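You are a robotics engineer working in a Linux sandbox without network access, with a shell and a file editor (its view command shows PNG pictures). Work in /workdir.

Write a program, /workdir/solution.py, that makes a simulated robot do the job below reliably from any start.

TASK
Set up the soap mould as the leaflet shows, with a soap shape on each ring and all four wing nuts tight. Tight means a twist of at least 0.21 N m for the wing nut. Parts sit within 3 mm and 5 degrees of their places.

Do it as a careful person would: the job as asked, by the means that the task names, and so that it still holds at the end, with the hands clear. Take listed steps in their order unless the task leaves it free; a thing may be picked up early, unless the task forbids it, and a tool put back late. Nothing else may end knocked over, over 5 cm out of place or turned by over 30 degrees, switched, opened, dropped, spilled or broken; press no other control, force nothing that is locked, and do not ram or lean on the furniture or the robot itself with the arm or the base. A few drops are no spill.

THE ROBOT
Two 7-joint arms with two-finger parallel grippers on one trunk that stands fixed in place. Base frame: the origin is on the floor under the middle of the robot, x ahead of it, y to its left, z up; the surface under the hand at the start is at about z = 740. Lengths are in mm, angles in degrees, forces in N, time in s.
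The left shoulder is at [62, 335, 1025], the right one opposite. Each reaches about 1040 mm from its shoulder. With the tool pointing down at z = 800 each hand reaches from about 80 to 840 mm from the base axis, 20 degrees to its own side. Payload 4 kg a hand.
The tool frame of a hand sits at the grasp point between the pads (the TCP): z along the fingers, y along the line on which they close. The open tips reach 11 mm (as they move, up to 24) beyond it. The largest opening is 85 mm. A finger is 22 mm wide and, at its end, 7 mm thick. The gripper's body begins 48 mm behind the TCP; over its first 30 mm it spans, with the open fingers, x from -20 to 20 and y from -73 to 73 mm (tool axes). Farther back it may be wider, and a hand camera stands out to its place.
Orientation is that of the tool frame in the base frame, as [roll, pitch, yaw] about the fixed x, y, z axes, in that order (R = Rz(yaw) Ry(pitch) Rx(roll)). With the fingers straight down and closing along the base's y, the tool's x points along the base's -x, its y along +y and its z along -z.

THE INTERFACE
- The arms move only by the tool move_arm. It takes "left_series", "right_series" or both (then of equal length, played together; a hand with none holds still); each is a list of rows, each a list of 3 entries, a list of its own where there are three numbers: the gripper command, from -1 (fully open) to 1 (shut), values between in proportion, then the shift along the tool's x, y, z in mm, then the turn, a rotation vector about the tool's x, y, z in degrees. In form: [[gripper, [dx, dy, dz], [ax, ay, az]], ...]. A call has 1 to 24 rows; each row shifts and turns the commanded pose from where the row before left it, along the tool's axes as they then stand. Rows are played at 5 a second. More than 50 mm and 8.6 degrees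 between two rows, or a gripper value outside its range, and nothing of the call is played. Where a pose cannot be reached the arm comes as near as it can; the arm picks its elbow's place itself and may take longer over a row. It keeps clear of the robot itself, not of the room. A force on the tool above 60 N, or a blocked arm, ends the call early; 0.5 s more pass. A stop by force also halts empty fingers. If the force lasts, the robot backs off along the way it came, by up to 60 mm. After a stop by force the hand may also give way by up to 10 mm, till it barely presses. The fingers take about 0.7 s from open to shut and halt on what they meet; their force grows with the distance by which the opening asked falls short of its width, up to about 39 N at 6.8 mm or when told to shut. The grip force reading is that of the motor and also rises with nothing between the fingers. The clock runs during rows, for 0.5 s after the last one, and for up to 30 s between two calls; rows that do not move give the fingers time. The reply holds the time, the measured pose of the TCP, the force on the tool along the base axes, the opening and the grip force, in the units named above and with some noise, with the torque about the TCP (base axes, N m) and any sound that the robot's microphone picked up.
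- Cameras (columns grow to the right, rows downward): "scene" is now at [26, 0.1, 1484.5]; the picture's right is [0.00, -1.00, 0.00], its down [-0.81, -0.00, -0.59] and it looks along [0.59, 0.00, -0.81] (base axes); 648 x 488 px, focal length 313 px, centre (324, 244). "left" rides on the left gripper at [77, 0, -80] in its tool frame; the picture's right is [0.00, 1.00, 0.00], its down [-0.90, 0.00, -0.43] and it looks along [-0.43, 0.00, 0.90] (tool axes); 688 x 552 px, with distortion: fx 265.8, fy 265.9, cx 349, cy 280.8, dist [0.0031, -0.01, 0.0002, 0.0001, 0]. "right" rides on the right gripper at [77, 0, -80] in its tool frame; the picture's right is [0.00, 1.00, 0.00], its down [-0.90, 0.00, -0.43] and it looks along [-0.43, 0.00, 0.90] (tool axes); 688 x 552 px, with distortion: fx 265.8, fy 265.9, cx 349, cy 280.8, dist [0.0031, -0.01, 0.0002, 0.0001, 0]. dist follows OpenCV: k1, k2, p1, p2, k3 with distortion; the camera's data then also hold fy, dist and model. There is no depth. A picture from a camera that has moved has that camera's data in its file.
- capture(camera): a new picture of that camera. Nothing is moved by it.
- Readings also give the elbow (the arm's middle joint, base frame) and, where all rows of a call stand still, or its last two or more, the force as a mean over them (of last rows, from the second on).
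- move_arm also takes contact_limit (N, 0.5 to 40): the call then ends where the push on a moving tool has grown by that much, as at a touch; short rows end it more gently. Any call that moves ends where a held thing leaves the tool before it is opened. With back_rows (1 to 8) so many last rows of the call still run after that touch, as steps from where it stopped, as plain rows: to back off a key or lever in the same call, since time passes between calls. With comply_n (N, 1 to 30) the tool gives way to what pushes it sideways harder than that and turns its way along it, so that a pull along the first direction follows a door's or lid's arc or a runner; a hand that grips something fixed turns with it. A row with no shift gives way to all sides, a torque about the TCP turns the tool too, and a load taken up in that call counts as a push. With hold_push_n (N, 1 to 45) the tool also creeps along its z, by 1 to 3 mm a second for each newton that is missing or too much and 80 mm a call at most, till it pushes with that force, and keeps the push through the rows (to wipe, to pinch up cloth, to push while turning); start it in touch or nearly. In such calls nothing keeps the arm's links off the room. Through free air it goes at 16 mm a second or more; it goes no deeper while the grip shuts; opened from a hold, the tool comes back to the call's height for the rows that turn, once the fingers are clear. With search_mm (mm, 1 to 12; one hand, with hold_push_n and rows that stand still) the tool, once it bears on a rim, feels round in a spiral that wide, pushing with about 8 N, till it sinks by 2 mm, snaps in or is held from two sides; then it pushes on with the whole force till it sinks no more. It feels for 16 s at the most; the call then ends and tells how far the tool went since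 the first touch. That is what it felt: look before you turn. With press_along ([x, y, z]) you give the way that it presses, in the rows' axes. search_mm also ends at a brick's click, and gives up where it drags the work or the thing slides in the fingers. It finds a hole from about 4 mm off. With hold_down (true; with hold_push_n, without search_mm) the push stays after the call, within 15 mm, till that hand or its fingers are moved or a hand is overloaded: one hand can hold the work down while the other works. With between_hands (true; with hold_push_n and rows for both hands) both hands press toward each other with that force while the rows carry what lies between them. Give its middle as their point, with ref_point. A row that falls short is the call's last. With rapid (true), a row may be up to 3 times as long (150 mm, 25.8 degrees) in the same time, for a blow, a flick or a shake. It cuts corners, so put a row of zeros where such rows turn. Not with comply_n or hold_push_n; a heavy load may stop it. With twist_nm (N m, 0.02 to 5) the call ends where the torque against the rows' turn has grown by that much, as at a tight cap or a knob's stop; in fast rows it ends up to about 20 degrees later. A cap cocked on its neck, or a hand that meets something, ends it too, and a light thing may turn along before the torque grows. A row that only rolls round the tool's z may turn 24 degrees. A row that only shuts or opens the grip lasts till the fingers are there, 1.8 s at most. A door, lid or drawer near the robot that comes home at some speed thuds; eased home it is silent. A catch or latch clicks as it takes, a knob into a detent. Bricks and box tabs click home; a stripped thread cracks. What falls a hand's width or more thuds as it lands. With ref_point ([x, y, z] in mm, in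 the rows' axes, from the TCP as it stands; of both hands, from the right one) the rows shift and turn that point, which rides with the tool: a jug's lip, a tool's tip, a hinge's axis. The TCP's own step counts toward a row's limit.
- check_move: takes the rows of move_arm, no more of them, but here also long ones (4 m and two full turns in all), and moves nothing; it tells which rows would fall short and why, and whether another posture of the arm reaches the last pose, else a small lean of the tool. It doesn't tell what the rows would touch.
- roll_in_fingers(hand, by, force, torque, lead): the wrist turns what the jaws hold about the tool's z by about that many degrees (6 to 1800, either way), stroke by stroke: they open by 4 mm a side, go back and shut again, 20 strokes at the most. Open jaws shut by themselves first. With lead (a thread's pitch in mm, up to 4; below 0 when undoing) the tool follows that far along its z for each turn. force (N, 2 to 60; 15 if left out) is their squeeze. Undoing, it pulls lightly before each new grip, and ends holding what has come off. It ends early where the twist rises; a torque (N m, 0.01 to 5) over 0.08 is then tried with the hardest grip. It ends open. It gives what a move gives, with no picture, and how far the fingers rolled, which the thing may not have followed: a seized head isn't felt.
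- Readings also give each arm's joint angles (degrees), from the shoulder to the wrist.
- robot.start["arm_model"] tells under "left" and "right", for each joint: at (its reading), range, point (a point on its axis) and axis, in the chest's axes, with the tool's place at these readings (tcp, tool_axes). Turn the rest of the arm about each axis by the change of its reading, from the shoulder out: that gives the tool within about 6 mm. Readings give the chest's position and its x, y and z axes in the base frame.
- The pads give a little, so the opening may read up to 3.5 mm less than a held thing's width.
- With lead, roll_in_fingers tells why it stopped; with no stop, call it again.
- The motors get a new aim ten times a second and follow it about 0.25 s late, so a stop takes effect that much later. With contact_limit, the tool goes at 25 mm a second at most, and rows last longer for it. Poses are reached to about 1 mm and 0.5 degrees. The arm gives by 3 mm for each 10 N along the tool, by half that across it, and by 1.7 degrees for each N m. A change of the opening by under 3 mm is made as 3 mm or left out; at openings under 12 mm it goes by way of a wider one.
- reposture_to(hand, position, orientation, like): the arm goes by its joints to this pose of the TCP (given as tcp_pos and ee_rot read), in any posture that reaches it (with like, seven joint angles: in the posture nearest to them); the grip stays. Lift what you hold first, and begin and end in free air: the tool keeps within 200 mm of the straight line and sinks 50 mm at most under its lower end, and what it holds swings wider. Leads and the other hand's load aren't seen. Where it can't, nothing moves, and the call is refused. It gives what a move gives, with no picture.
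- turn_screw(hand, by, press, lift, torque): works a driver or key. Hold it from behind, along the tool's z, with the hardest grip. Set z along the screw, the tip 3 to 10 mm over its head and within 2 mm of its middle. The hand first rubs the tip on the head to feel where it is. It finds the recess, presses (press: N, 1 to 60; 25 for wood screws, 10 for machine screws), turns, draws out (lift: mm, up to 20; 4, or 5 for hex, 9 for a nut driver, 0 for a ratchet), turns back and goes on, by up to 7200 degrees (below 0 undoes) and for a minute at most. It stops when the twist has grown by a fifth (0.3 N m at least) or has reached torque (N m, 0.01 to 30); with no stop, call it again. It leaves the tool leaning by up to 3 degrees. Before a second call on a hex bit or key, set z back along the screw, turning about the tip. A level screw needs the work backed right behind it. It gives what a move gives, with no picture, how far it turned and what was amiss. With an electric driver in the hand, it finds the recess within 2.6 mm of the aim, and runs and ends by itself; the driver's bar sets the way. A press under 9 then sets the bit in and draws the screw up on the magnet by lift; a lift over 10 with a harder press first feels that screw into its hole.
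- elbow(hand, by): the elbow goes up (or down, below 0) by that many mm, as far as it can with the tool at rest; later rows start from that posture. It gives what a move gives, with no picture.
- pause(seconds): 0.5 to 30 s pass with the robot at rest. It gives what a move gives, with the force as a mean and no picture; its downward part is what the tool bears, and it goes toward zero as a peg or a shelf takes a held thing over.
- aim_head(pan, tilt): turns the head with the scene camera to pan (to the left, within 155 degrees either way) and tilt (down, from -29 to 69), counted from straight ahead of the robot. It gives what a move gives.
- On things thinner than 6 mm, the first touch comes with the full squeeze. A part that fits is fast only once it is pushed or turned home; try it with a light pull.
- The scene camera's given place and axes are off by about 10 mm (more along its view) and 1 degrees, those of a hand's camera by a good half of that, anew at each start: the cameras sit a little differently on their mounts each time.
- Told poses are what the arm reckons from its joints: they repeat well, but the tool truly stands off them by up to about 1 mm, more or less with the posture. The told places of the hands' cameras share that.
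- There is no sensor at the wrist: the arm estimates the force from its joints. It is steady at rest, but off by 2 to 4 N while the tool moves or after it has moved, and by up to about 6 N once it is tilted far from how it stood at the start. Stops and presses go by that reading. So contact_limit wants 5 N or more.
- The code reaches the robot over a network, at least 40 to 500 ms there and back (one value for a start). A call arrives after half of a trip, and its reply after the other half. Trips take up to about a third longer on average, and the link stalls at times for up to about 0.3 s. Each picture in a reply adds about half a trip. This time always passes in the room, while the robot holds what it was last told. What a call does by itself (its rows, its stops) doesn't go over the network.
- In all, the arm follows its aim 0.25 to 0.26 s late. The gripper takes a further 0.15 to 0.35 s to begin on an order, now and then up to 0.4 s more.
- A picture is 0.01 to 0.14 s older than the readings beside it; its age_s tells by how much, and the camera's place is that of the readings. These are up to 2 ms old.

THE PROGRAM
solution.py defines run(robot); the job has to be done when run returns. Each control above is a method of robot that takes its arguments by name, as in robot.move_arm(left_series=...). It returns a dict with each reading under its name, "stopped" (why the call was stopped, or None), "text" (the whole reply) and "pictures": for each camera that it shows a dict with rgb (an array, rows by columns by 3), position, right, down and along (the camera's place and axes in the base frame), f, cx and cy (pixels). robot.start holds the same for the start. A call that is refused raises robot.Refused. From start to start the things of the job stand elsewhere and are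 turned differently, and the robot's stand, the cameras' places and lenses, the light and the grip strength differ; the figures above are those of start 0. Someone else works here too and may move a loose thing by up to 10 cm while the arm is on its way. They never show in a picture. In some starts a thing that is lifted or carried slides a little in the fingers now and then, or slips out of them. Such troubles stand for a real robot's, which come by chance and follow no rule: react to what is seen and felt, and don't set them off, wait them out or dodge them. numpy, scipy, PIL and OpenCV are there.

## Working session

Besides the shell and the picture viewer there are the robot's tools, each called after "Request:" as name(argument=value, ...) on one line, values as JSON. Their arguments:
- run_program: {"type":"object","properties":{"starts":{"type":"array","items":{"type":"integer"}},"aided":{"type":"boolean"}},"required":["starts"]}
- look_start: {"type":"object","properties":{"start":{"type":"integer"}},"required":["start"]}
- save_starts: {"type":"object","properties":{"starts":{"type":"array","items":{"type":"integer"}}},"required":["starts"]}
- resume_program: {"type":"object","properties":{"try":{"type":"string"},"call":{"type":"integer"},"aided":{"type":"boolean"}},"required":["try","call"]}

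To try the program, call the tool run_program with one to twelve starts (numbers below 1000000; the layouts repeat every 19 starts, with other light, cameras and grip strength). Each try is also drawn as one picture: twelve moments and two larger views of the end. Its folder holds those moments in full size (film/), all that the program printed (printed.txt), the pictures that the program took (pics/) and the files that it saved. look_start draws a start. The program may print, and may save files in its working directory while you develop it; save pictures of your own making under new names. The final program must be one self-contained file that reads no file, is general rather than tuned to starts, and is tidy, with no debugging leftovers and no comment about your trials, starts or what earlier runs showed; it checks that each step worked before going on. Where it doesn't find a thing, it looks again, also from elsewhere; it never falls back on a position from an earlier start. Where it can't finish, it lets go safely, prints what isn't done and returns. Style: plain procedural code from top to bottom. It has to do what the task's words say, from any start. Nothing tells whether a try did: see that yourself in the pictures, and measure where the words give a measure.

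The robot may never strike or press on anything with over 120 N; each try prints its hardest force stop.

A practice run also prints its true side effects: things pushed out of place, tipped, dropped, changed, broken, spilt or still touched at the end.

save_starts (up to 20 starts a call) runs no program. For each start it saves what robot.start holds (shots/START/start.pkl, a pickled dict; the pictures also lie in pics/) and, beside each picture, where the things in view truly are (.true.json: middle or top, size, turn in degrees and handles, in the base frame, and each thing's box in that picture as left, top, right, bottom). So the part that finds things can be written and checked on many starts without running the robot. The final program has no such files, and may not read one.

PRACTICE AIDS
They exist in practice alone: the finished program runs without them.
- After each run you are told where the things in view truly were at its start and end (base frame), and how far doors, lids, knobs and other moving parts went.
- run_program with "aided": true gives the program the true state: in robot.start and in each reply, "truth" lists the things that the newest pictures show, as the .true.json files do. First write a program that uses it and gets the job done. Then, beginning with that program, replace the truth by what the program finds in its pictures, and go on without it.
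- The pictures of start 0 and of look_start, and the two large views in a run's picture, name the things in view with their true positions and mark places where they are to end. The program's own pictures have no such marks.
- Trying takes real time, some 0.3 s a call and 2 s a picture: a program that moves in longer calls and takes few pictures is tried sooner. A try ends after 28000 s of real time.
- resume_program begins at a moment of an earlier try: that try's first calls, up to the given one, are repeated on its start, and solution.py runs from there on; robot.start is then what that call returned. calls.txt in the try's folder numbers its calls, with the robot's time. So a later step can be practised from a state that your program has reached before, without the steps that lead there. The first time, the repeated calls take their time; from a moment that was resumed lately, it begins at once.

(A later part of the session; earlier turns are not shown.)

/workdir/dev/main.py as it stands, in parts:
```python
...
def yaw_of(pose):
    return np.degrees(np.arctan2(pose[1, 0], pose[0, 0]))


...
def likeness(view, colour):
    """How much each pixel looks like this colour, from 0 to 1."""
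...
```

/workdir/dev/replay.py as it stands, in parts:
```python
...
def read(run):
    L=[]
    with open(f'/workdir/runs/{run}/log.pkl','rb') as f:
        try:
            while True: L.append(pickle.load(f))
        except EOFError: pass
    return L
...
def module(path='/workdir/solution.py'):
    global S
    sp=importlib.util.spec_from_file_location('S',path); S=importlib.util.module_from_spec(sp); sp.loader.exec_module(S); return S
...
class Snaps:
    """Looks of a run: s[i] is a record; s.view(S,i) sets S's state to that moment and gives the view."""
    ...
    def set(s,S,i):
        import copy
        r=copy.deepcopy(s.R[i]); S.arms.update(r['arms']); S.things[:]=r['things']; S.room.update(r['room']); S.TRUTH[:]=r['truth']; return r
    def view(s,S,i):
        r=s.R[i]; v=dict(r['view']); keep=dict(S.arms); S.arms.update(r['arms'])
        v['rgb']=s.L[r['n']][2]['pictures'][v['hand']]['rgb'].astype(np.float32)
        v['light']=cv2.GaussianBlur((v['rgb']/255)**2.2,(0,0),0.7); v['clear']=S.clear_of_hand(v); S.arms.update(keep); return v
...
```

```bash
cd /workdir; grep -v '^  #' runs/026_start5/debug.txt | tail -50 | cut -c1-200; grep '^  #' runs/026_start5/debug.txt | tail -22 | cut -c1-260; tail -8 runs/026_start5/calls.txt | cut -c1-200
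```

```text
      width 19.9 20.0
      side view 0.97 [-0.4 -0.3  0.4]
      trials [0.91, 0.85, 0.85, 0.85]
      held 0.91 mould 0.98 slid [0.3 0.2 0.2] [ 0.  -0.2  0.1]
             long wall 0.91 err [ 0.8  0.5 -0.3] 0.3 tilt 0.4/0
      off [  0.    0.2 -33.8] [-0.3  0.3 -0.1]
      side view 0.97 [-0.3 -0.2  0.3]
      trials [0.93, 0.87, 0.87, 0.87]
      held 0.93 mould 0.97 slid [-0.1  0.  -0.4] [ 0.  0. -0.]
             long wall 0.93 err [-0.3  0.2  0.1] 0.3 tilt 0.3/0
      off [ 0.   0.6 -0.2] [ 0.3 -0.2 -0. ]
      line up 5 [ 0.1  -0.35 -0.31] -0.02
      lowered to 62.5 [-2.5  3.1 -3.2]
      wiggle 1.5 [ 0.1 -1.  -5.6] False [-3.8  4.6 -1.1]
      lowered to -0.0 [-3.7  4.4  6.3]
      side view 0.97 [-0.  -0.3  0.1]
      trials [0.92, 0.86, 0.86, 0.86]
      held 0.92 mould 0.95 slid [-0.1  0.  -0.3] [0.  0.1 0. ]
             long wall 0.92 err [0.1 0.2 0.1] 0.3 tilt 0.2/0
      miss long wall [ 0.5 -0.5  0.1] [-0.2 -0.  -0. ]
      standing long wall 0.95 err [0.3 0.4 0.1] 0.2 tilt 0.0/0
      miss long wall [ 0.5 -0.  -0. ] [-0.  0.  0.]
long wall left 80 
      hover long wall 0.98 err [ 0.2  0.  -0. ] 0.2 tilt 0.0/0
      near long wall 0.98 err [-0.   0.2  0. ] 0.2 tilt 0.0/0
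      width 19.9 20.0
      side view 0.94 [-0.7 -0.1  0.2]
      trials [0.94, 0.69, 0.88, 0.63]
      held 0.94 mould 0.95 slid [-0.7 -0.   0.2] [-0.  -0.1  0.1]
             long wall 0.94 err [-0.5  0.1  0.6] -0.1 tilt 0.4/0
      off [  1.1  -0.3 -33.9] [-0.3 -0.2  0.3]
      side view 0.94 [-0.4 -0.8  0.7]
      trials [0.91, 0.85, 0.85, 0.85]
      held 0.91 mould 0.87 slid [-0.   0.1  0. ] [-0.  -0.  -0.1]
             long wall 0.91 err [ 0.1 -0.2 -0.6] 0.4 tilt 0.1/0
      off [-0.3  0.7 -0.2] [ 0.  -0.2 -0.1]
      line up 4 [-0.15  0.09  0.26] 0.04
      lowered to 63.3 [-3.6  1.6 -2.8]
      wiggle 1.5 [ 0.1 -0.3 -6.7] False [-1.3  3.2 -3.2]
      lowered to 0.9 [0.2 3.2 0.9]
      side view 0.84 [-0.3 -1.  -0. ]
      trials [0.89, 0.83, 0.83, 0.83]
      held 0.89 mould 0.81 slid [ 0.2  0.2 -0.9] [ 0.  -0.3 -0.1]
             long wall 0.89 err [-0.6 -0.2  1.1] 0.5 tilt 0.3/0
      miss long wall [-0.1 -0.5  1.3] [-0.3  0.2  0.1]
      standing long wall 0.94 err [ 0.1  0.  -0.6] 0.6 tilt 0.1/0
      miss long wall [ 0.8 -0.6  0. ] [0.  0.  0.2]
end wall right 154 
Giving up: it found no way there; nothing moved.
Not done: 2 x clamp bar to set, 2 x end wall to set, 1 x long divider to set, 2 x cross divider to set, 2 x heart to set, 2 x flower to set, 2 x star to set, 4 x wing nut to set, 4 x wing nut to tight
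  # 121 move_arm left {'contact_limit': 10} t 271.0 [391.8, -32.0, 857.7] [179.9, -34.0, -1.6] w 19.9 F [-1.6, 3.9, -3.3] M [-0.24, -0.59, -0.03]  []
  # 122 pause right {'seconds': 0.5} t 272.4 [386.6, -287.9, 1025.4] [-179.8, 14.9, -89.8] w 85.0 F [-0.8, 0.2, -1.1] M [0.29, 0.02, -0.17]  []
  # 124 pause right {'seconds': 0.5} t 274.7 [386.6, -287.9, 1025.4] [-179.8, 14.9, -89.8] w 85.0 F [-0.8, 0.1, -1.2] M [0.32, 0.03, -0.17]  []
  # 126 move_arm left {} t 277.3 [391.8, -32.1, 858.1] [179.8, -34.0, -1.5] w 19.9 F [-1.8, 4.4, -3.5] M [-0.32, -0.62, -0.1]  []
  # 127 move_arm left {} t 278.6 [390.9, -31.4, 857.8] [179.8, -33.9, -1.5] w 19.9 F [-1.5, 3.2, -4.2] M [-0.12, -0.64, -0.02]  []
  # 128 move_arm left {} t 279.8 [392.1, -31.5, 857.8] [179.9, -34.0, -1.5] w 19.9 F [-1.0, 2.9, -4.6] M [-0.13, -0.61, -0.08]  []
  # 129 move_arm left {} t 281.1 [391.7, -31.6, 857.6] [179.9, -34.0, -1.6] w 19.9 F [-1.2, 2.9, -4.5] M [-0.08, -0.59, -0.07]  []
  # 130 move_arm left {'contact_limit': 8} t 282.6 [391.2, -31.5, 851.2] [179.6, -34.2, -1.5] w 19.9 F [-3.6, 1.6, -2.8] M [-0.23, -0.59, -0.11]  []
  # 131 move_arm left {'contact_limit': 12} t 288.4 [391.3, -31.8, 844.5] [179.7, -34.2, -1.4] w 19.9 F [-1.3, 3.2, -3.2] M [-0.34, -0.41, -0.12]  []
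  # 132 move_arm left {'contact_limit': 8} t 294.4 [392.4, -32.0, 788.8] [179.8, -34.3, -1.4] w 19.9 F [0.2, 3.2, 0.9] M [-0.27, -0.81, -0.08] stopped in row 24 (left hand): the force on the tool changed by as much as was asked; the commanded pose now l []
  # 133 pause right {'seconds': 0.5} t 295.8 [386.6, -287.9, 1025.4] [-179.8, 14.9, -89.8] w 85.0 F [-0.8, 0.8, -1.4] M [0.16, 0.02, -0.16]  []
  # 135 pause right {'seconds': 0.5} t 298.1 [386.6, -287.9, 1025.4] [-179.8, 14.9, -89.8] w 85.0 F [-0.8, 0.8, -1.7] M [0.18, 0.0, -0.14]  []
  # 137 move_arm left {} t 300.9 [392.3, -32.0, 788.8] [179.8, -34.2, -1.4] w 27.3 F [-2.1, 3.2, -0.9] M [-0.21, -0.62, -0.11]  []
  # 138 move_arm left {} t 303.2 [391.4, -31.2, 878.4] [179.7, -34.2, -1.4] w 27.3 F [-0.8, 1.2, -1.7] M [-0.03, -0.39, -0.05]  []
  # 139 move_arm left {} t 305.2 [391.4, -31.3, 878.7] [179.8, -34.2, -1.4] w 85.0 F [-1.0, 1.0, -1.6] M [0.0, -0.41, -0.04]  []
  # 140 pause right {'seconds': 0.5} t 306.7 [386.6, -287.9, 1025.4] [-179.8, 14.9, -89.8] w 85.0 F [-0.8, 1.1, -1.7] M [0.12, 0.02, -0.15]  []
  # 142 move_arm left {} t 312.3 [328.8, 480.3, 1029.6] [179.9, 0.2, 90.1] w 85.0 F [-2.0, 4.6, -0.4] M [-0.58, -0.3, 0.05]  []
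  # 143 reposture_to REFUSED it found no way there; nothing moved
  # 144 move_arm left {} t 314.1 [331.1, 479.1, 1029.8] [179.9, 0.1, 90.0] w 85.0 F [-3.1, 5.3, -0.4] M [-0.71, -0.38, 0.1]  []
  # 145 reposture_to left {'position': [330.0, 480.0, 1030.0], 'orientation': [180.0, 0.0, 89.99999999999999]} t 328.5 [330.3, 480.5, 1030.1] [-179.9, 0.2, 89.9] w 85.0 F [-1.0, 2.2, -0.1] M [-0.38, -0.22, 0.07]  []
  # 146 move_arm right {} t 334.4 [332.2, -333.9, 1029.5] [179.8, 0.6, 82.8] w 85.0 F [-1.1, 0.8, -1.7] M [0.12, -0.04, -0.04]  []
  # 147 move_arm right {} t 335.6 [330.2, -333.6, 1030.2] [-179.8, 0.1, 90.0] w 85.0 F [-0.4, -0.4, -0.7] M [0.26, 0.03, 0.16]  []
139 305.2 s move_arm
140 306.7 s pause
141 307.1 s capture
142 312.3 s move_arm
143 314.1 s move_arm
144 328.5 s reposture_to
145 334.4 s move_arm
146 335.6 s move_arm
```

```bash
cd /workdir; cat > /tmp/x1.py <<'E'
import sys; sys.path.insert(0,'/workdir/dev')
from replay import *
L=read('026_start5')
for i in (139,142,143,144,145):
    m,k,r=L[i]
    print(i,m,k.get('like'),r['left_joint angles'] if isinstance(r,dict) else r, r['text'][-200:] if isinstance(r,dict) and m!='move_arm' else '')
import glob
for d in sorted(glob.glob('runs/02[3-6]*/debug.txt')):
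    t=open(d).read()
    print(d,t.count('reposture_to'),t.count('REFUSED'),t.count(' elbow '),t.count('SHORT'))
E
python3 /tmp/x1.py; grep -v '^  #' runs/026_start18/debug.txt | tail -75 | cut -c1-200
```

```text
139 move_arm None [90.5, 32.4, 34.3, 116.1, -146.5, -22.3, 88.5] 
142 move_arm None [63.0, -4.5, 90.1, 109.7, -175.4, -70.3, 115.5] 
143 reposture_to [-20.28435875660386, 1.47646342190545, 9.286163555247699, 108.19904125722508, -0.2532212751695983, 70.34700369083829, -60.350493368602756] ('refused', 'it found no way there; nothing moved') 
144 move_arm None [65.9, -5.5, 91.7, 109.6, -174.4, -70.3, 113.9] 
145 reposture_to [-20.28435875660386, 1.47646342190545, 9.286163555247699, 108.19904125722508, -0.2532212751695983, 70.34700369083829, -60.350493368602756] [-16.6, 1.6, 13.3, 108.1, -0.5, 70.5, -59.9]  4.9, 9.0, 107.5, -16.5, 70.3, -76.3]
right_elbow: [97.0, -334.8, 1444.0]
chest position: [0.1, 0.1, 1024.7]
chest axes: [[1.0, 0.0, 0.0], [0.0, 1.0, 0.0], [0.0, 0.0, 1.0]]
head pan, tilt: [0.0, 48.0]
runs/023_start13/debug.txt 0 0 0 0
runs/024_start0/debug.txt 8 0 4 0
runs/024_start1/debug.txt 5 0 3 0
runs/024_start10/debug.txt 5 0 5 0
runs/024_start14/debug.txt 17 0 5 0
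runs/024_start18/debug.txt 6 0 2 1
runs/024_start3/debug.txt 3 0 1 0
runs/024_start4/debug.txt 3 0 2 1
runs/024_start5/debug.txt 8 0 6 0
runs/024_start7/debug.txt 2 0 1 0
runs/024_start9/debug.txt 2 0 0 0
runs/025_start19/debug.txt 2 0 1 0
runs/025_start20/debug.txt 2 0 1 0
runs/025_start21/debug.txt 2 0 2 0
runs/025_start24/debug.txt 3 0 1 0
runs/025_start25/debug.txt 3 0 1 0
runs/025_start27/debug.txt 2 0 1 0
runs/025_start3/debug.txt 2 0 1 0
runs/025_start30/debug.txt 2 0 1 0
runs/025_start31/debug.txt 2 0 1 0
runs/025_start4/debug.txt 2 0 2 0
runs/025_start7/debug.txt 3 0 1 0
runs/025_start9/debug.txt 2 0 0 0
runs/026_start14/debug.txt 7 0 4 0
runs/026_start18/debug.txt 3 0 2 0
runs/026_start32/debug.txt 14 0 1 0
runs/026_start34/debug.txt 6 0 9 0
runs/026_start35/debug.txt 5 0 3 0
runs/026_start36/debug.txt 4 0 5 0
runs/026_start5/debug.txt 5 1 4 0
             wing nut 0.85 at [ 688.4 -142.   872.6] 45.3
      stud 0.25 [-0.5  0.7]
      off [ -3.1   0.2 -15. ] [ 0.4 -0.2 -1.1]
      trials [0.87, 0.75, 0.77, 0.77]
      held 0.87 mould 0.75 slid [0. 0. 0.] [ 0.   0.  -0.3]
             wing nut 0.87 at [ 685.9 -142.1  857.8] 44.7
      stud 0.27 [-0.3 -0. ]
      off [-0.6 -0.1  0.1] [-0.  -0.3 -0.1]
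      line up 1 [ 0.37 -0.1   0.16] -0.03
      lowered to 4.8 [ 1.9 -1.4 -0.9]
      wiggle 1.5 [-0.8 -0.6 -4.9] False [ 2.2 -2.5 -1.1]
      lowered to -0.1 [ 0.9 -2.1  3. ]
      standing wing nut 0.80 at [ 684.9 -142.8  825.8] 43.5
      miss wing nut [-0.1 -0.6 -0. ] [ 0.2  0.1 -1.1]
wing nut left 124 
      hover wing nut 0.83 at [749.3  79.1 749. ] 101.0
      near wing nut 0.84 at [748.9  79.  749. ] 100.8
      width 32.8 32.6
      trials [0.89, 0.83, 0.83, 0.82]
      held 0.89 mould 0.85 slid [ 0.3  0.3 -0. ] [ 0.  0. -0.]
             wing nut 0.89 at [ 505.3 -142.   871.8] -0.3
      stud 0.45 [-0.3 -0.6]
      off [ -0.5  -0.3 -14.2] [-0.2  0.1  0. ]
      trials [0.83, 0.76, 0.78, 0.78]
      held 0.83 mould 0.85 slid [-0. -0. -0.] [ 0.   0.  -0.3]
             wing nut 0.83 at [ 504.5 -141.8  858.2] -0.0
      stud 0.60 [-0.1  0.7]
      off [ 0.3  0.3 -0.5] [-0.2  0.1 -0.3]
      line up 2 [ 0.01 -0.33  0.55] -0.26
      lowered to 5.4 [-0.4 -1.2  0.1]
      wiggle 1.5 [-0.5 -0.2 -5.2] False [ 0.7 -0.8  2. ]
      lowered to 0.2 [-0.6  0.8  6.6]
      standing wing nut 0.86 at [ 504.5 -142.   825.7] -0.5
      miss wing nut [ 0.3 -0.5 -0. ] [ 0.2  0.1 -0. ]
Trying again: no wing nut is within reach.
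      found 0.74 wing nut 0.70 at [793. 153. 749.] 5.8
      found 0.73 wing nut 0.71 at [785.9 289.6 749. ] 165.2
      found 0.40 wing nut 0.20 at [ 204.8 -106.3  749. ] 110.9
      found 0.39 wing nut 0.28 at [372.9 526.7 749. ] 50.6
      found 0.36 wing nut 0.30 at [647.8 580.6 749. ] 48.2
wing nut left 131 
      hover wing nut 0.91 at [786.4 290.4 749. ] 165.1
      near wing nut 0.84 at [786.5 290.2 749. ] 165.4
      width 14.8 14.7
      trials [0.77, 0.68, 0.7, 0.72]
      held 0.77 mould 0.82 slid [0.9 0.2 0. ] [0.  0.  0.4]
             wing nut 0.77 at [685.   81.4 872.4] 89.6
      stud 0.52 [-0.2  0.5]
      off [  0.7   1.  -15.4] [0.1 0.  0.1]
      trials [0.8, 0.74, 0.75, 0.74]
      held 0.80 mould 0.79 slid [0.3 0.1 0. ] [-0.   0.   0.6]
             wing nut 0.80 at [685.8  82.3 857.2] 89.1
      stud 0.52 [0.2 0.2]
      off [-0.   0.4 -0.4] [0.1 0.2 0.6]
      line up 5 [-0.38 -0.21 -0.58] 0.58
      lowered to 4.3 [ 0.7 -1.9 -1.7]
      wiggle 1.5 [ 0.3  0.  -2.9] False [-0.6 -1.7  2.9]
      lowered to 1.4 [-2.5 -0.6  8.1]
      standing wing nut 0.88 at [685.7  82.4 824.7] 90.3
      miss wing nut [-0.4 -0.9  0. ] [0.2 0.  0.5]
wing nut left 128 
      hover wing nut 0.84 at [793.8 153.8 749. ] 4.4
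      near wing nut 0.04 at [794.7 153.8 749. ] 4.4
Trying again: the wing nut is not where it was.
      stock wing nut 0.01 at [785.9 160.7 749. ] -57.7
      found 0.76 wing nut 0.82 at [874.  104.1 749. ] 49.4
Trying again: no wing nut is within reach.
Trying again: no wing nut is within reach.
Trying again: no wing nut is within reach.
Trying again: no wing nut is within reach.
Trying again: no wing nut is within reach.
Trying again: no wing nut is within reach.
Trying again: no wing nut is within reach.
Giving up: a wing nut cannot be set.
Not done: 1 x wing nut to set, 4 x wing nut to tighten.
```

```bash
cd /workdir; for s in 14 34 35 36; do echo == $s; grep -E 'snug|Trying|hub width|binds' runs/026_start$s/debug.txt | cut -c1-170; done; ls runs/026_start14 runs/026_start14/film | head -40
```

```text
== 14
Trying again: no wing nut is within reach.
      snug [0.41, 0.4, 0.55, 0.4, 0.48, 0.56]
      snug [0.24, 0.34, 0.58, 0.54]
      snug [0.35, 0.27, 0.33, 0.39, 0.38, 0.5, 0.53]
      not snug [-0.02, 0.06, 0.27, 0.06]
      snug [0.2, 0.3, 0.41, 0.42, 0.48, 0.47, 0.51, 0.42, 0.56, 0.7]
== 34
      snug [0.25, 0.29, 0.03, 0.29, 0.44, 0.28, 0.32, 0.21, 0.46, 0.54, 0.52]
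      not snug [0.36, 0.25, 0.27, 0.36, 0.11, 0.21, 0.17, 0.22, 0.13, 0.19, 0.19, 0.04]
      not snug [0.25, 0.27, 0.38, 0.34, 0.15, 0.18, 0.16, 0.14, 0.42, 0.26, 0.28, 0.12, 0.33, 0.2, 0.02, 0.4, -0.02]
      not snug [0.29, 0.25, 0.18, 0.27, 0.34, 0.2, 0.3, 0.29, 0.25, 0.14, 0.34, 0.25, 0.27, 0.15, 0.11, 0.32, 0.31, 0.29]
      snug [0.36, 0.06, 0.38, 0.22, 0.33, 0.38, 0.31, 0.2, 0.27, 0.3, 0.34, 0.48, 0.4, 0.45, 0.56]
      snug [0.34, 0.36, 0.36, 0.48, 0.46, 0.43, 0.49, 0.46, 0.6]
      not snug [0.32, 0.22, 0.25, 0.31, 0.3, 0.12, 0.26, 0.35, 0.35, 0.34, 0.38, 0.32, 0.19, 0.27, 0.32, 0.23, 0.25, 0.14]
      snug [0.44, 0.49, 0.59]
== 35
      snug [0.01, 0.27, 0.19, 0.38, 0.32, 0.4, 0.43, 0.39, 0.59, 0.74]
      not snug [-0.12, -0.15, -0.24, -0.14]
      snug [0.14, 0.12, 0.1, 0.28, 0.13, 0.26, 0.31, 0.44, 0.61]
      not snug [-0.03, -0.07, 0.01, 0.03]
      snug [0.27, 0.11, 0.33, 0.22, 0.4, 0.32, 0.28, 0.55, 0.48]
      snug [0.06, 0.27, 0.21, 0.17, 0.34, 0.47, 0.58]
== 36
      snug [0.36, 0.36, 0.22, 0.5, 0.34, 0.49, 0.54]
      snug [0.53, 0.44, 0.58]
      snug [0.39, 0.42, 0.49, 0.58]
      snug [0.18, 0.24, 0.53, 0.35, 0.41, 0.54, 0.69]
runs/026_start14:
calls.txt
debug.txt
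film
film.png
log.pkl
pics
printed.txt
snap.pkl
solution.py

runs/026_start14/film:
00_0s.png
01_60s.png
02_131s.png
03_208s.png
04_331s.png
05_510s.png
06_707s.png
07_928s.png
08_1148s.png
09_1418s.png
10_1748s.png
11_2084s.png
```

```bash
cd /workdir; grep -E 'snug|stroke|on stud' runs/026_start34/debug.txt | cut -c1-150 | head -70; ls runs/026_start18/pics | tail -5
```

```text
      on stud wing nut 0.85 at [353.  188.9 825. ] 135.8
      stroke 0 80 0.39 [-4.3 -2.6 -0.2] False -28.2
      stroke 1 80 0.31 [-2.7  1.6 -0.6] False -28.5
      stroke 2 80 0.23 [-5.9 -3.   7.5] False -29.0
      stroke 3 80 0.17 [-3.8 -1.5  0.3] False -29.4
      stroke 4 80 0.09 [-0.8  4.2  1.5] False -29.5
      stroke 5 80 0.23 [-2.7  1.1  4.9] False -29.9
      stroke 6 80 0.27 [-3.7  1.3  0.4] False -29.7
      stroke 7 80 0.13 [-2.1  2.1  1. ] False -30.4
      stroke 8 80 0.36 [-4.8  3.8  3.9] False -30.0
      stroke 9 79 0.32 [-3.4  2.5 -0.7] False -29.5
      stroke 10 78 0.27 [-3.6  3.   4.4] False -28.8
      stroke 11 78 0.23 [-2.8  2.1  0.1] False -28.4
      stroke 12 36 0.25 [-1.7 -1.1  0.2] True -17.6
      snug [0.25, 0.29, 0.03, 0.29, 0.44, 0.28, 0.32, 0.21, 0.46, 0.54, 0.52]
      on stud wing nut 0.89 at [353.8 189.4 819. ] 101.0
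      on stud wing nut 0.84 at [536.2 -32.5 825. ] 93.1
      stroke 0 -37 0.23 [ 0.2  1.5 -0.1] True -15.9
      not snug [0.36, 0.25, 0.27, 0.36, 0.11, 0.21, 0.17, 0.22, 0.13, 0.19, 0.19, 0.04]
      stroke 1 11 0.11 [ 3.2 -0.7 -0.3] False -26.8
      stroke 2 10 0.28 [ 3.3 -0.1  2.8] False -26.3
      stroke 3 10 0.43 [1.8 0.  1.3] True -25.9
      not snug [0.25, 0.27, 0.38, 0.34, 0.15, 0.18, 0.16, 0.14, 0.42, 0.26, 0.28, 0.12, 0.33, 0.2, 0.02, 0.4, -0.02]
      stroke 4 78 0.25 [-0.1  0.7  1.7] False -40.6
      stroke 5 76 0.11 [-1.2 -1.   0.7] True -39.2
      not snug [0.29, 0.25, 0.18, 0.27, 0.34, 0.2, 0.3, 0.29, 0.25, 0.14, 0.34, 0.25, 0.27, 0.15, 0.11, 0.32, 0.31, 0.29]
      stroke 6 79 0.18 [ 0.5 -3.1  3.2] False 12.1
      stroke 7 79 0.09 [ 1.2 -0.2  6.1] False -20.4
      stroke 8 79 0.06 [ 0.8 -3.9  1.4] False -20.7
      stroke 9 79 0.21 [ 0.7 -3.1  0.4] False -20.5
      stroke 10 79 0.31 [ 0.3 -3.8  4.9] False -20.6
      stroke 11 61 0.16 [ 0.8 -1.   0.5] True -18.2
      snug [0.36, 0.06, 0.38, 0.22, 0.33, 0.38, 0.31, 0.2, 0.27, 0.3, 0.34, 0.48, 0.4, 0.45, 0.56]
      on stud wing nut 0.79 at [535.8 -33.4 819.5] 50.9
      on stud wing nut 0.89 at [355.6 -34.9 825. ] 81.4
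      stroke 0 47 0.26 [-0.3  0.9  5.1] False -27.8
      stroke 1 47 0.23 [-0.1 -0.8  0.3] False -26.8
      stroke 2 47 0.14 [-2.7  0.3  5.7] False -26.3
      stroke 3 47 0.31 [-0.9 -0.5 -0.1] False -25.7
      stroke 4 47 0.25 [-2.6  2.   6.3] False -25.6
      stroke 5 47 0.46 [-2.9 -1.7  2.7] False -25.4
      stroke 6 47 0.24 [-1.3 -1.5  4.6] False -25.1
      stroke 7 47 0.18 [-4.6  1.3  0.7] False -24.9
      stroke 8 46 0.25 [1.1 0.1 3.4] False -24.7
      stroke 9 47 0.26 [-0.6  0.6  3.9] False -24.8
      stroke 10 47 0.26 [1.5 0.5 0. ] False -24.6
      stroke 11 46 0.27 [-1.7  1.1  5.4] False -24.3
      stroke 12 -90 0.04 [0.9 0.1 1.1] True 10.6
      snug [0.34, 0.36, 0.36, 0.48, 0.46, 0.43, 0.49, 0.46, 0.6]
      on stud wing nut 0.94 at [356.  -35.3 819. ] 34.9
      on stud wing nut 0.90 at [533.7 190.6 825. ] 135.5
      stroke 0 -91 0.4 [-0.5 -0.4  0.1] True 18.1
      not snug [0.32, 0.22, 0.25, 0.31, 0.3, 0.12, 0.26, 0.35, 0.35, 0.34, 0.38, 0.32, 0.19, 0.27, 0.32, 0.23, 0.25, 0.14]
      stroke 1 81 0.22 [-0.2  0.3  3.5] False -27.9
      stroke 2 80 0.32 [-0.4 -1.6  3.2] False -27.4
      stroke 3 80 0.14 [ 0.2 -0.5  6. ] False -27.9
      stroke 4 79 0.38 [-0.7 -0.9  1.7] False -27.1
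      stroke 5 80 0.33 [-0.5  0.4  6.3] False -26.9
      stroke 6 79 0.23 [ 1.5 -2.9  1.1] False -25.7
      stroke 7 79 0.25 [-1.  -0.7  5. ] False -25.4
      stroke 8 78 0.18 [ 0.3 -0.6  0.7] False -25.0
      stroke 9 78 0.26 [1.4 1.  3.8] False -24.8
      stroke 10 78 0.17 [0.3 0.8 1. ] False -24.6
      stroke 11 78 0.46 [-1.6 -0.4  4.9] False -24.3
      stroke 12 78 0.34 [-1.8 -0.1  5.6] False -24.0
      stroke 13 -93 0.27 [ 0.3 -0.5  0.7] True 20.1
      snug [0.44, 0.49, 0.59]
      on stud wing nut 0.85 at [534.  190.5 819.1] 94.8
894_right.png
897_right.json
897_right.png
900_right.json
900_right.png
```

```bash
cd /workdir; cat > /tmp/x2.py <<'E'
import sys; sys.path.insert(0,'/workdir/dev')
from replay import *
S=module()
sn=Snaps('026_start18')
for i,r in enumerate(sn.R):
    if i>len(sn.R)-28: print(i,r['n'],r['caller'],r['above'],r['view']['hand'],r['view']['tool'][:3,3].round())
print([(t['kind'],t['pose'][:3,3].round(),round(S.yaw_of(t['pose']))) for t in sn.R[-1]['things'] if t['kind'] in('leaflet','wing nut','base')])
E
python3 /tmp/x2.py
```

```text
172 766 look_from look_around right [ 546.  -69. 1003.]
173 769 look_from look_around right [ 646.  -69. 1004.]
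174 772 look_from look_around right [ 545.  -69. 1004.]
175 775 look_from look_around right [ 646.  -68. 1004.]
176 778 look_from look_around right [ 546.  -69. 1003.]
177 781 look_from look_around right [ 645.  -69. 1005.]
178 784 look_from look_around right [ 546.  -68. 1004.]
179 787 look_from look_around right [ 646.  -69. 1003.]
180 790 look_from look_around right [ 545.  -68. 1003.]
181 793 look_from look_around right [ 645.  -69. 1004.]
182 796 look_from look_around right [ 545.  -69. 1003.]
183 799 look_from look_around right [ 645.  -68. 1005.]
184 802 look_from look_around right [ 546.  -69. 1002.]
185 805 look_from look_around right [ 645.  -69. 1004.]
186 808 look_from look_around right [ 545.  -68. 1003.]
187 811 look_from look_around right [ 646.  -68. 1004.]
188 814 look_from look_around right [ 546.  -68. 1004.]
189 817 look_from look_around right [ 645.  -69. 1004.]
190 820 look_from look_around right [ 546.  -69. 1003.]
191 823 look_from look_around right [ 646.  -68. 1004.]
192 826 look_from look_around right [ 545.  -70. 1003.]
193 829 look_from look_around right [ 645.  -68. 1004.]
194 832 look_from look_around right [ 546.  -69. 1004.]
195 835 look_from look_around right [ 645.  -68. 1003.]
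196 838 look_from look_around right [ 545.  -68. 1003.]
197 841 look_from look_around right [ 646.  -69. 1004.]
198 844 look_from look_around right [ 546.  -68. 1003.]
[('leaflet', array([ 811., -147.,  740.]), 1), ('base', array([596., -29., 740.]), 90), ('wing nut', array([ 685., -140.,  817.]), 44), ('wing nut', array([ 505., -141.,  816.]), 0), ('wing nut', array([685.,  83., 816.]), 90), ('wing nut', array([874., 104., 740.]), 49)]
```

```bash
cd /workdir; ls runs | tr '\n' ' '; grep -il -E 'crack|strip' runs/*/debug.txt runs/*/printed.txt 2>/dev/null; grep -l roll_in_fingers runs/*/calls.txt; grep -h -E ' snug' runs/0[01]*/debug.txt runs/02[0-3]*/debug.txt | cut -c1-160 | head -40
```

```text
002_start1 003_start0 004_start0 005_start11 005_start5 006_start0 007_start0 007_start10 007_start13 007_start5 008_start0 008_start9 010_start10 010_start13 011_start10 011_start13 011_start5 012_start10 012_start13 012_start5 013_start10 013_start13 013_start5 014_start10 014_start13 014_start5 015_start13 016_start13 017_start13 018_start13 019_start13 020_start13 021_start13 022_start13 023_start13 024_start0 024_start1 024_start10 024_start14 024_start18 024_start3 024_start4 024_start5 024_start7 024_start9 025_start19 025_start20 025_start21 025_start24 025_start25 025_start27 025_start3 025_start30 025_start31 025_start4 025_start7 025_start9 026_start14 026_start18 026_start32 026_start34 026_start35 026_start36 026_start5 runs/018_start13/calls.txt
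runs/019_start13/calls.txt
runs/020_start13/calls.txt
runs/021_start13/calls.txt
runs/022_start13/calls.txt
      snug [0.36, 0.27, 0.39, 0.27, 0.35, 0.39, 0.63]
      snug [0.05, 0.37, 0.39, 0.3, 0.42, 0.43, 0.34, 0.62, 0.6]
      snug [0.2, 0.23, 0.25, 0.36, 0.5, 0.47, 0.44, 0.39, 0.5, 0.56]
      not snug [0.11, 0.11, 0.16, 0.16]
      snug [0.09, 0.29, 0.32, 0.16, 0.5, 0.29, 0.37, 0.53, 0.49]grep: runs/0[01]*/debug.txt: No such file or directory
```

```bash
cd /workdir; for s in 14 35 36; do echo $s; awk '/on stud/{if(n)printf("  base %.2f n=%d\n",t/n,n); n=0;t=0} /stroke/{t+=$4;n++}' runs/026_start$s/debug.txt; done; grep -n -B3 -A14 'snug \[0.44, 0.49, 0.59\]' runs/026_start34/debug.txt | cut -c1-230 | head -40
```

```text
14
  base 0.03 n=13
  base 0.09 n=13
  base 0.14 n=13
  base 0.11 n=14
35
  base -0.05 n=13
  base -0.06 n=14
  base -0.04 n=13
  base -0.06 n=13
36
  base -0.04 n=13
  base 0.17 n=13
  base 0.17 n=13
  base -0.07 n=13
1484-  # 1081 move_arm left {} t 2077.1 [533.7, 191.0, 837.0] [-179.4, 1.8, 74.2] w 14.8 F [-0.1, 0.4, 1.1] M [-0.06, -0.06, 0.44]  []
1485-  # 1082 move_arm left {} t 2078.4 [533.7, 191.1, 836.9] [-179.6, 2.0, 70.3] w 15.5 F [1.0, -1.8, 1.6] M [0.18, 0.13, 0.49]  []
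1486-  # 1083 move_arm left {} t 2079.6 [533.7, 191.0, 836.9] [-179.7, 1.9, 66.4] w 15.5 F [0.4, -0.1, 0.1] M [-0.24, 0.02, 0.59]  []
1487:      snug [0.44, 0.49, 0.59]
1488-  # 1084 move_arm left {} t 2081.0 [533.7, 191.0, 836.9] [-179.7, 1.9, 65.9] w 44.5 F [0.5, -0.6, -0.2] M [-0.03, 0.15, 0.16]  []
1489-  # 1085 move_arm left {} t 2082.9 [533.7, 191.2, 927.2] [-179.8, 1.9, 65.9] w 44.5 F [-1.4, -0.3, 1.0] M [-0.17, -0.2, 0.21]  []
1490-  # 1086 move_arm left {} t 2084.4 [533.7, 191.2, 927.1] [-179.7, 1.9, 65.9] w 85.2 F [-1.4, -0.3, 0.9] M [-0.16, -0.2, 0.21]  []
1491-  # 1087 move_arm left {} t 2085.8 [533.6, 191.0, 888.2] [179.9, 0.3, 73.1] w 85.2 F [-1.4, 0.6, 0.8] M [-0.14, -0.04, 0.3]  []
1492-  # 1088 pause right {'seconds': 0.5} t 2086.9 [330.2, -334.7, 1030.3] [-179.9, -0.1, 89.6] w 85.2 F [-1.9, -1.2, -1.1] M [0.37, -0.22, -0.05]  []
1493-      on stud wing nut 0.85 at [534.  190.5 819.1] 94.8
1494-  # 1090 move_arm left {} t 2090.1 [494.5, 37.5, 1002.4] [179.7, -5.3, 89.7] w 85.2 F [0.5, 0.2, 0.0] M [-0.15, 0.09, 0.29]  []
1495-  # 1091 pause right {'seconds': 0.5} t 2091.2 [330.3, -334.7, 1030.3] [-179.9, -0.1, 89.6] w 85.2 F [-1.8, -0.2, -2.0] M [0.21, -0.29, -0.07]  []
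1496-  # 1093 move_arm left {} t 2092.6 [394.2, 37.9, 1003.9] [180.0, -5.1, 90.2] w 85.2 F [0.1, -0.4, 1.4] M [-0.1, -0.05, 0.04]  []
1497-  # 1094 pause right {'seconds': 0.5} t 2093.7 [330.2, -334.7, 1030.3] [-179.9, -0.1, 89.6] w 85.2 F [-1.3, 0.4, -2.3] M [0.11, -0.23, -0.1]  []
1498-  # 1096 move_arm left {} t 2096.6 [413.3, 51.3, 903.8] [179.9, -4.8, 90.1] w 85.2 F [-0.5, 1.4, -0.4] M [-0.43, -0.18, 0.17]  []
1499-  # 1097 pause right {'seconds': 0.5} t 2097.8 [330.2, -334.7, 1030.3] [-179.9, -0.1, 89.6] w 85.2 F [-0.8, 0.1, -1.4] M [0.12, -0.18, -0.11]  []
1500-  # 1099 move_arm left {} t 2099.9 [414.4, -36.0, 903.4] [179.9, -4.9, 90.1] w 85.2 F [-0.2, -0.2, 3.1] M [-0.05, 0.0, 0.33]  []
1501-  # 1100 pause right {'seconds': 0.5} t 2101.0 [330.2, -334.7, 1030.3] [-179.9, -0.1, 89.6] w 85.2 F [-0.9, 0.7, -1.1] M [0.03, -0.16, -0.12]  []
```

```bash
cd /workdir; for r in 018 019 020 021 022 023; do echo == $r; ls runs/${r}_start13; tail -12 runs/${r}_start13/printed.txt | cut -c1-330; done
```

```text
== 018
calls.txt
film
film.png
log.pkl
pics
printed.txt
solution.py
state6.pkl
right_mean force: [0.2, 2.29, -0.13]
right_wrist_torque: [-0.35, 0.28, -0.04]
right_grip_width: 85.1
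right_gripper_force: 0.0
right_joint angles: [-24.9, -3.4, -22.0, 112.5, -1.5, 70.6, 93.3]
right_elbow: [33.0, -323.9, 1444.9]
chest position: [-0.0, 0.0, 1024.7]
chest axes: [[1.0, 0.0, 0.0], [0.0, 1.0, 0.0], [0.0, 0.0, 1.0]]
head pan, tilt: [0.0, 48.1]
fingers rolled: 770.0
strokes: 5
  # 5 pause right {'seconds': 0.5} t 1011.5 [330.0, -334.4, 1031.0] [179.9, -0.1, 89.8] w 85.1 F [0.2, 2.3, -0.1] M [-0.33, 0.28, -0.04]  []
== 019
calls.txt
film
film.png
log.pkl
pics
printed.txt
solution.py
{'stopped': 'the grip shut on nothing', 't': 1117.5, 'head pan, tilt': [0.0, 48.1], 'fingers rolled': 181.0, 'strokes': 4}
  # 5 pause right {'seconds': 0.5} t 1118.5 [330.0, -334.4, 1031.0] [179.9, -0.1, 89.8] w 85.1 F [0.0, 1.9, 0.0] M [-0.2, 0.23, -0.11]  []
  # 7 move_arm left {} t 1119.4 [587.8, 33.5, 834.9] [179.9, 0.1, -47.2] w 14.7 F [0.9, 0.5, 1.4] M [0.1, 0.16, 0.04]  []
  # 8 pause right {'seconds': 1} t 1121.0 [330.0, -334.4, 1031.0] [179.9, -0.1, 89.8] w 85.1 F [-0.1, 1.8, -0.1] M [-0.2, 0.21, -0.09]  []
  # 9 move_arm left {} t 1122.4 [587.8, 33.6, 834.9] [179.8, 0.1, -48.8] w 14.7 F [0.9, -0.2, 1.0] M [0.08, 0.09, 0.23]  []
  # 10 move_arm left {} t 1123.8 [587.7, 33.6, 834.9] [179.8, 0.1, -50.9] w 14.7 F [0.8, -0.4, 1.6] M [0.12, 0.29, 0.15]  []
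  # 11 move_arm left {} t 1125.1 [587.7, 33.6, 834.9] [179.8, 0.0, -52.7] w 14.7 F [1.1, -1.0, 1.0] M [0.2, 0.24, 0.21]  []
  # 12 move_arm left {} t 1126.5 [587.7, 33.7, 834.9] [179.8, 0.0, -54.8] w 15.2 F [-0.7, 0.5, 2.1] M [0.06, -0.03, 0.21]  []
  # 13 move_arm left {} t 1127.9 [587.7, 33.7, 834.9] [179.7, 0.0, -56.7] w 15.2 F [-0.5, 0.4, 1.2] M [-0.02, -0.12, 0.27]  []
  # 14 move_arm left {} t 1129.3 [587.7, 33.7, 834.9] [179.7, 0.0, -58.6] w 15.2 F [-0.9, 0.7, 2.2] M [0.06, 0.1, 0.27]  []
  # 15 move_arm left {} t 1130.6 [587.7, 33.7, 834.9] [179.7, -0.1, -60.6] w 15.2 F [1.0, -0.9, 0.8] M [0.15, 0.28, 0.38]  []
  # 16 move_arm left {} t 1132.0 [587.7, 33.7, 834.9] [179.7, -0.1, -62.4] w 15.2 F [1.1, -1.0, 0.9] M [0.23, 0.38, 0.37]  []
== 020
calls.txt
film
film.png
log.pkl
pics
printed.txt
solution.py
step yaw -68.4 j7 54.5 z 840.7 w 32.8 [1.4 0.8 0.3] -0.04   []
step yaw -71.0 j7 56.7 z 840.7 w 32.8 [0.9 0.6 0.5] 0.06   []
step yaw -74.2 j7 59.4 z 840.7 w 32.8 [ 1.2 -0.4  0.6] 0.01   []
step yaw -77.3 j7 62.1 z 840.7 w 32.8 [1.1 0.1 0.1] 0.05   []
step yaw -80.0 j7 64.4 z 840.7 w 32.8 [1.4 0.9 1.9] 0.03   []
step yaw -83.2 j7 67.2 z 840.6 w 32.8 [0.8 0.  0.6] -0.04   []
step yaw -86.2 j7 69.7 z 840.6 w 32.8 [1.2 0.2 0.8] 0.07   []
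step yaw -89.0 j7 72.1 z 840.5 w 32.8 [0.2 0.4 1.2] 0.01   []
step yaw -92.1 j7 74.8 z 840.5 w 32.8 [-0.3 -0.1  1.5] 0.09   []
step yaw -95.3 j7 77.4 z 840.5 w 32.8 [1.8 0.1 1.4] -0.01   []
step yaw -98.3 j7 80.0 z 840.5 w 32.8 [0.9 0.3 1. ] -0.05   []
step yaw -101.0 j7 82.6 z 840.5 w 32.8 [ 2.6 -0.7  0.6] 0.02   []
== 021
calls.txt
film
film.png
log.pkl
pics
printed.txt
solution.py
step yaw 43.4 j7 -68 z 846.0 w 3.3 [-1.8  0.8  8.4] 0.01  []
step yaw 40.2 j7 -65 z 846.0 w 3.3 [-1.7  0.3  7.5] -0.03  []
step yaw 37.4 j7 -62 z 846.0 w 3.3 [-2.1 -1.   8.1] 0.0  []
step yaw 34.5 j7 -60 z 846.0 w 3.3 [-1.8 -0.4  7.9] 0.0  []
step yaw 31.3 j7 -57 z 846.0 w 3.3 [-2.7  0.8  8.3] 0.05  []
step yaw 28.4 j7 -54 z 846.0 w 3.3 [-1.9 -0.1  9.2] 0.0  []
step yaw 25.6 j7 -52 z 846.0 w 3.3 [-1.2  0.5  8.4] 0.04  []
step yaw 22.5 j7 -49 z 846.0 w 3.5 [-1.9 -0.5  7.7] 0.03  []
step yaw 19.6 j7 -47 z 846.0 w 3.5 [-1.9 -0.6  7.5] 0.03  []
step yaw 16.4 j7 -44 z 846.0 w 3.5 [-1.8  0.7  8. ] -0.01  []
step yaw 13.7 j7 -42 z 846.0 w 3.5 [-1.3  0.7  7.5] 0.1  []
step yaw 10.4 j7 -39 z 846.0 w 3.5 [-2.7  1.9  8.7] 0.11  []
== 022
calls.txt
film
film.png
log.pkl
pics
printed.txt
solution.py
step yaw -104.0 j7 97 z 837.6 w 16.1 g 38 [ 0.4 -0.1  0.4] 1.02  
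step yaw -107.7 j7 100 z 837.6 w 16.1 g 38 [ 0.4 -1.3  1.6] 1.13  
step yaw -111.7 j7 104 z 837.6 w 16.1 g 37 [0.7 0.6 0.8] 1.11  
step yaw -115.5 j7 107 z 837.5 w 16.5 g 38 [1.7 0.1 0.4] 1.1  
step yaw -119.3 j7 111 z 837.4 w 17.2 g 38 [ 3.  -0.6  0. ] 1.28  
step yaw -123.2 j7 115 z 837.4 w 17.6 g 38 [ 2.8 -0.9  2.1] 1.35  
step yaw -127.3 j7 118 z 837.3 w 18.0 g 38 [ 3.4 -0.1  1.3] 1.42  
step yaw -131.3 j7 122 z 837.3 w 18.5 g 38 [ 3.1 -0.7  0.6] 1.4  
step yaw -135.4 j7 125 z 837.3 w 18.7 g 38 [ 4.5 -1.7  0.7] 1.31  
step yaw -139.5 j7 129 z 837.3 w 19.1 g 38 [ 5.  -2.5  1.4] 1.14  
step yaw -143.4 j7 132 z 837.1 w 19.6 g 38 [ 4.  -3.3  0.1] 1.19  
step yaw -147.5 j7 136 z 837.2 w 20.0 g 38 [ 4.7 -3.1  1.2] 1.07  
== 023
calls.txt
debug.txt
film
film.png
log.pkl
pics
printed.txt
solution.py
```

```bash
cd /workdir; tail -62 runs/022_start13/printed.txt | cut -c1-120; grep -c . runs/022_start13/printed.txt
```

```text
turn yaw -124.1 j7 110 z 837.7 w 14.7 g 38 [1.  0.4 0.2] -0.05  
turn yaw -123.9 j7 110 z 837.2 w 14.7 g 38 [0.5 0.6 0.4] 0.02  
turn yaw -123.9 j7 114 z 837.4 w 14.7 g 37 [ 0.8 -0.5  0.7] -0.14  
turn yaw -124.1 j7 114 z 837.6 w 14.7 g 38 [ 0.3 -0.5  0.6] -0.09  
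  # 16 move_arm left {'twist_nm': 0.35} t 1066.6 [587.5, 33.8, 837.6] [179.4, -0.2, -53.7] w 14.7 F [0.4, 0.4, 0.4] M [0
turn yaw -53.7 j7 52 z 837.6 w 14.7 g 37 [0.4 0.4 0.4] -0.15 stopped in row 12 (l 
step yaw -57.2 j7 54 z 837.7 w 14.7 g 38 [ 0.4 -1.1  0.7] 0.36  
step yaw -61.0 j7 58 z 837.6 w 14.7 g 38 [ 2.  -0.3  0.7] 0.33  
step yaw -64.6 j7 61 z 837.6 w 14.7 g 38 [ 1.2 -0.4  1.2] 0.5  
step yaw -68.5 j7 64 z 837.6 w 15.2 g 38 [-0.3 -0.4  2.1] 0.52  
step yaw -72.7 j7 69 z 837.6 w 15.2 g 38 [ 0.7  0.2 -0.3] 0.65  
step yaw -76.6 j7 72 z 837.6 w 15.2 g 38 [ 0.1 -0.7  2.4] 0.65  
step yaw -80.3 j7 76 z 837.6 w 15.2 g 38 [ 2.6 -0.6  1.5] 0.6  
step yaw -84.1 j7 79 z 837.6 w 15.2 g 39 [ 2.2 -0.6  0.3] 0.62  
step yaw -88.1 j7 82 z 837.6 w 15.6 g 38 [ 1.  -0.1  1. ] 0.66  
step yaw -92.3 j7 86 z 837.6 w 15.6 g 38 [-0.3 -0.6  0.5] 0.78  
step yaw -95.9 j7 90 z 837.6 w 15.6 g 38 [-0.6  0.5  2.8] 0.91  
step yaw -99.7 j7 93 z 837.6 w 15.6 g 38 [-0.5 -0.3 -0.3] 0.86  
step yaw -104.0 j7 97 z 837.6 w 16.1 g 38 [ 0.4 -0.1  0.4] 1.02  
step yaw -107.7 j7 100 z 837.6 w 16.1 g 38 [ 0.4 -1.3  1.6] 1.13  
step yaw -111.7 j7 104 z 837.6 w 16.1 g 37 [0.7 0.6 0.8] 1.11  
step yaw -115.5 j7 107 z 837.5 w 16.5 g 38 [1.7 0.1 0.4] 1.1  
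step yaw -119.3 j7 111 z 837.4 w 17.2 g 38 [ 3.  -0.6  0. ] 1.28  
step yaw -123.2 j7 115 z 837.4 w 17.6 g 38 [ 2.8 -0.9  2.1] 1.35  
step yaw -127.3 j7 118 z 837.3 w 18.0 g 38 [ 3.4 -0.1  1.3] 1.42  
step yaw -131.3 j7 122 z 837.3 w 18.5 g 38 [ 3.1 -0.7  0.6] 1.4  
step yaw -135.4 j7 125 z 837.3 w 18.7 g 38 [ 4.5 -1.7  0.7] 1.31  
step yaw -139.5 j7 129 z 837.3 w 19.1 g 38 [ 5.  -2.5  1.4] 1.14  
step yaw -143.4 j7 132 z 837.1 w 19.6 g 38 [ 4.  -3.3  0.1] 1.19  
step yaw -147.5 j7 136 z 837.2 w 20.0 g 38 [ 4.7 -3.1  1.2] 1.07  
30
```

```bash
cd /workdir; grep -n 'Trying' runs/026_start32/debug.txt | head -3; n=$(grep -n 'Trying' runs/026_start32/debug.txt | head -1 | cut -d: -f1); sed -n "$((n-14)),$((n+3))p" runs/026_start32/debug.txt | cut -c1-330; cat > /tmp/x3.py <<'E'
import glob,re
import numpy as np
for d in sorted(glob.glob('/workdir/runs/02[46]*/debug.txt')):
    part=None; out=[]; k=0
    for l in open(d):
        m=re.match(r'^([a-z ]+) (left|right) \d+',l)
        if m: part=m.group(1); k+=1
        m=re.search(r'slid \[(.*?)\] \[(.*?)\]',l)
        if m:
            a=np.array(m.group(1).split(),float); b=np.array(m.group(2).split(),float)
            if np.abs(a).max()>3 or np.abs(b).max()>4: out.append((k,part,a.tolist(),b.tolist()))
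        if 'left the' in l and l.startswith('  #'): out.append((k,part,'OUT'))
    print(d[14:-10],k,out)
E
python3 /tmp/x3.py
```

```text
99:Trying again: the hand was stopped in row 16 (left hand): the held thing left the tool; the commanded pose is now the measured one.
117:Trying again: the long wall is not where it was.
213:Trying again: no long wall is within reach.
long wall left 141 
  # 55 move_arm right {} t 110.8 [328.2, -334.1, 1029.4] [179.6, -0.2, 90.0] w 85.2 F [0.3, -0.9, -0.4] M [0.24, 0.16, -0.04]  []
  # 56 move_arm left {} t 113.2 [453.0, 298.3, 858.3] [-179.7, 0.0, 88.6] w 85.2 F [-1.6, -0.7, 0.8] M [0.18, -0.28, 0.01]  []
  # 57 pause right {'seconds': 0.5} t 114.4 [328.3, -334.0, 1029.3] [179.7, -0.2, 90.1] w 85.2 F [0.0, -0.4, -0.4] M [0.08, 0.18, 0.03]  []
      hover long wall 0.99 err [ 1.2 -0.   0. ] -0.4 tilt 0.0/0
  # 59 move_arm left {} t 116.7 [453.5, 298.6, 817.8] [179.6, 0.0, 88.6] w 28.9 F [-1.1, -0.8, -0.3] M [-0.13, -0.28, -0.11]  []
  # 60 pause right {'seconds': 0.5} t 117.9 [328.3, -334.1, 1029.3] [179.7, -0.2, 90.1] w 85.2 F [0.2, -0.5, 0.1] M [0.12, 0.22, 0.08]  []
      near long wall 0.99 err [ 1.4 -0.2  0. ] -0.4 tilt 0.0/0
  # 62 move_arm left {} t 119.0 [453.7, 298.7, 811.8] [-179.8, 0.0, 88.6] w 28.3 F [-2.3, -2.8, -0.7] M [0.26, -0.43, 0.08]  []
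  # 63 move_arm left {'contact_limit': 8} t 121.8 [453.7, 298.7, 767.7] [-179.8, 0.0, 88.6] w 28.3 F [-2.7, -0.8, 0.7] M [0.03, -0.39, 0.14]  []
  # 64 move_arm left {} t 123.1 [453.7, 298.7, 767.9] [-179.8, 0.0, 88.6] w 20.0 F [-2.5, 0.2, 2.1] M [0.16, -0.31, 0.16]  []
      width 20.0 20.0
  # 65 move_arm left {} t 124.3 [453.8, 298.9, 788.1] [-179.8, 0.0, 88.5] w 20.0 F [-2.8, -1.5, -1.4] M [0.25, -0.25, 0.05]  []
  # 66 move_arm left {} t 128.3 [518.5, -158.3, 891.4] [179.9, -0.1, 10.5] w 0.0 F [-2.7, -2.3, -1.6] M [0.15, -0.3, 0.19] stopped in row 16 (left hand): the held thing left the tool; the commanded pose is now the measured one []
Trying again: the hand was stopped in row 16 (left hand): the held thing left the tool; the commanded pose is now the measured one.
  # 67 move_arm left {} t 129.8 [518.6, -158.2, 891.5] [179.9, -0.1, 10.5] w 8.1 F [-3.8, -1.8, -0.7] M [0.12, -0.56, -0.13]  []
  # 68 move_arm left {} t 131.3 [518.3, -158.2, 949.6] [179.9, -0.1, 10.5] w 8.1 F [-3.1, 1.0, -0.6] M [-0.1, -0.43, 0.03]  []
  # 69 move_arm left {} t 133.1 [518.5, -158.3, 949.7] [179.9, -0.1, 10.5] w 85.2 F [-3.2, -0.3, -0.5] M [0.11, -0.56, -0.05]  []
024_start0 20 [(5, 'long divider', [2.3, 0.7, -6.0], [-0.0, -1.2, -0.2]), (5, 'long divider', [-5.2, -0.2, 6.7], [0.0, -3.5, 0.1]), (5, 'long divider', [-3.2, -0.0, -2.8], [0.0, -7.5, 0.0])]
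024_start1 16 []
024_start10 19 [(5, 'long divider', [1.0, -0.0, -1.5], [0.0, 4.3, -0.0])]
024_start14 8 [(2, 'long wall', [-7.4, 0.3, 19.7], [0.0, -0.0, 0.1]), (3, 'end wall', 'OUT')]
024_start18 25 [(3, 'end wall', [-0.1, 0.0, 3.7], [0.0, 0.0, 0.1]), (7, 'long divider', [19.3, 0.3, -1.7], [0.0, 0.0, -0.3])]
024_start3 0 []
024_start4 0 []
024_start5 14 [(4, 'end wall', [-9.0, -0.1, 0.8], [0.0, 2.1, 0.0]), (5, 'end wall', [-6.7, 0.2, -0.7], [-0.0, -13.5, -0.1]), (8, 'cross divider', [3.4, 0.1, -0.9], [-0.0, 2.9, -0.1]), (11, 'cross divider', [-5.8, -0.5, -4.3], [0.0, -12.2, 0.4]), (12, 'cross divider', [3.5, -0.1, 0.2], [0.0, 2.1, 0.0]), (12, 'cross divider', [3.1, -0.0, -0.4], [-0.0, 1.7, 0.0])]
024_start7 0 []
024_start9 0 []
026_start14 23 [(11, 'cross divider', [1.8, 0.0, 3.4], [-0.0, 2.5, 0.1])]
026_start18 22 []
026_start32 3 [(1, 'long wall', 'OUT')]
026_start34 19 [(5, 'long divider', [-1.0, -0.7, -3.5], [-0.0, 0.1, 0.6]), (17, 'wing nut', [3.6, 0.1, -4.5], [0.0, 3.0, -0.3])]
026_start35 23 [(4, 'end wall', [-2.5, 0.4, -3.4], [-0.0, -3.7, -0.4]), (4, 'end wall', [2.1, -0.4, 3.2], [-0.0, 3.1, 0.4])]
026_start36 24 []
026_start5 3 []
```

```bash
cd /workdir; cat > /tmp/x4.py <<'E'
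import sys; sys.path.insert(0,'/workdir/dev')
from replay import *
S=module()
rows=[]
for run,after in (('026_start32',69),('024_start14',143)):
    sn=Snaps(run)
    idx=[i for i,r in enumerate(sn.R) if r['n']>after][:4]
    print(run,[(i,sn.R[i]['n'],sn.R[i]['view']['hand'],sn.R[i]['view']['pose'][:3,3].round().tolist()) for i in idx])
    i=idx[2]; sn.set(S,i); v=sn.view(S,i)
    l=S.likeness(v,'pine')
    rows.append(np.hstack([v['rgb'][...,::-1].astype(np.uint8),cv2.cvtColor((l*255).astype(np.uint8),cv2.COLOR_GRAY2BGR)]))
cv2.imwrite('/tmp/a.png',np.vstack(rows))
E
OMP_NUM_THREADS=1 python3 /tmp/x4.py
```

```text
026_start32 [(17, 73, 'right', [551.0, -42.0, 1096.0]), (18, 76, 'right', [451.0, -42.0, 1096.0]), (19, 79, 'right', [575.0, -125.0, 1096.0]), (20, 82, 'right', [475.0, -126.0, 1095.0])]
024_start14 [(33, 150, 'left', [464.0, 134.0, 1091.0]), (34, 153, 'left', [403.0, 134.0, 1091.0]), (35, 157, 'right', [435.0, 18.0, 1087.0]), (36, 160, 'right', [403.0, 19.0, 1087.0])]
```

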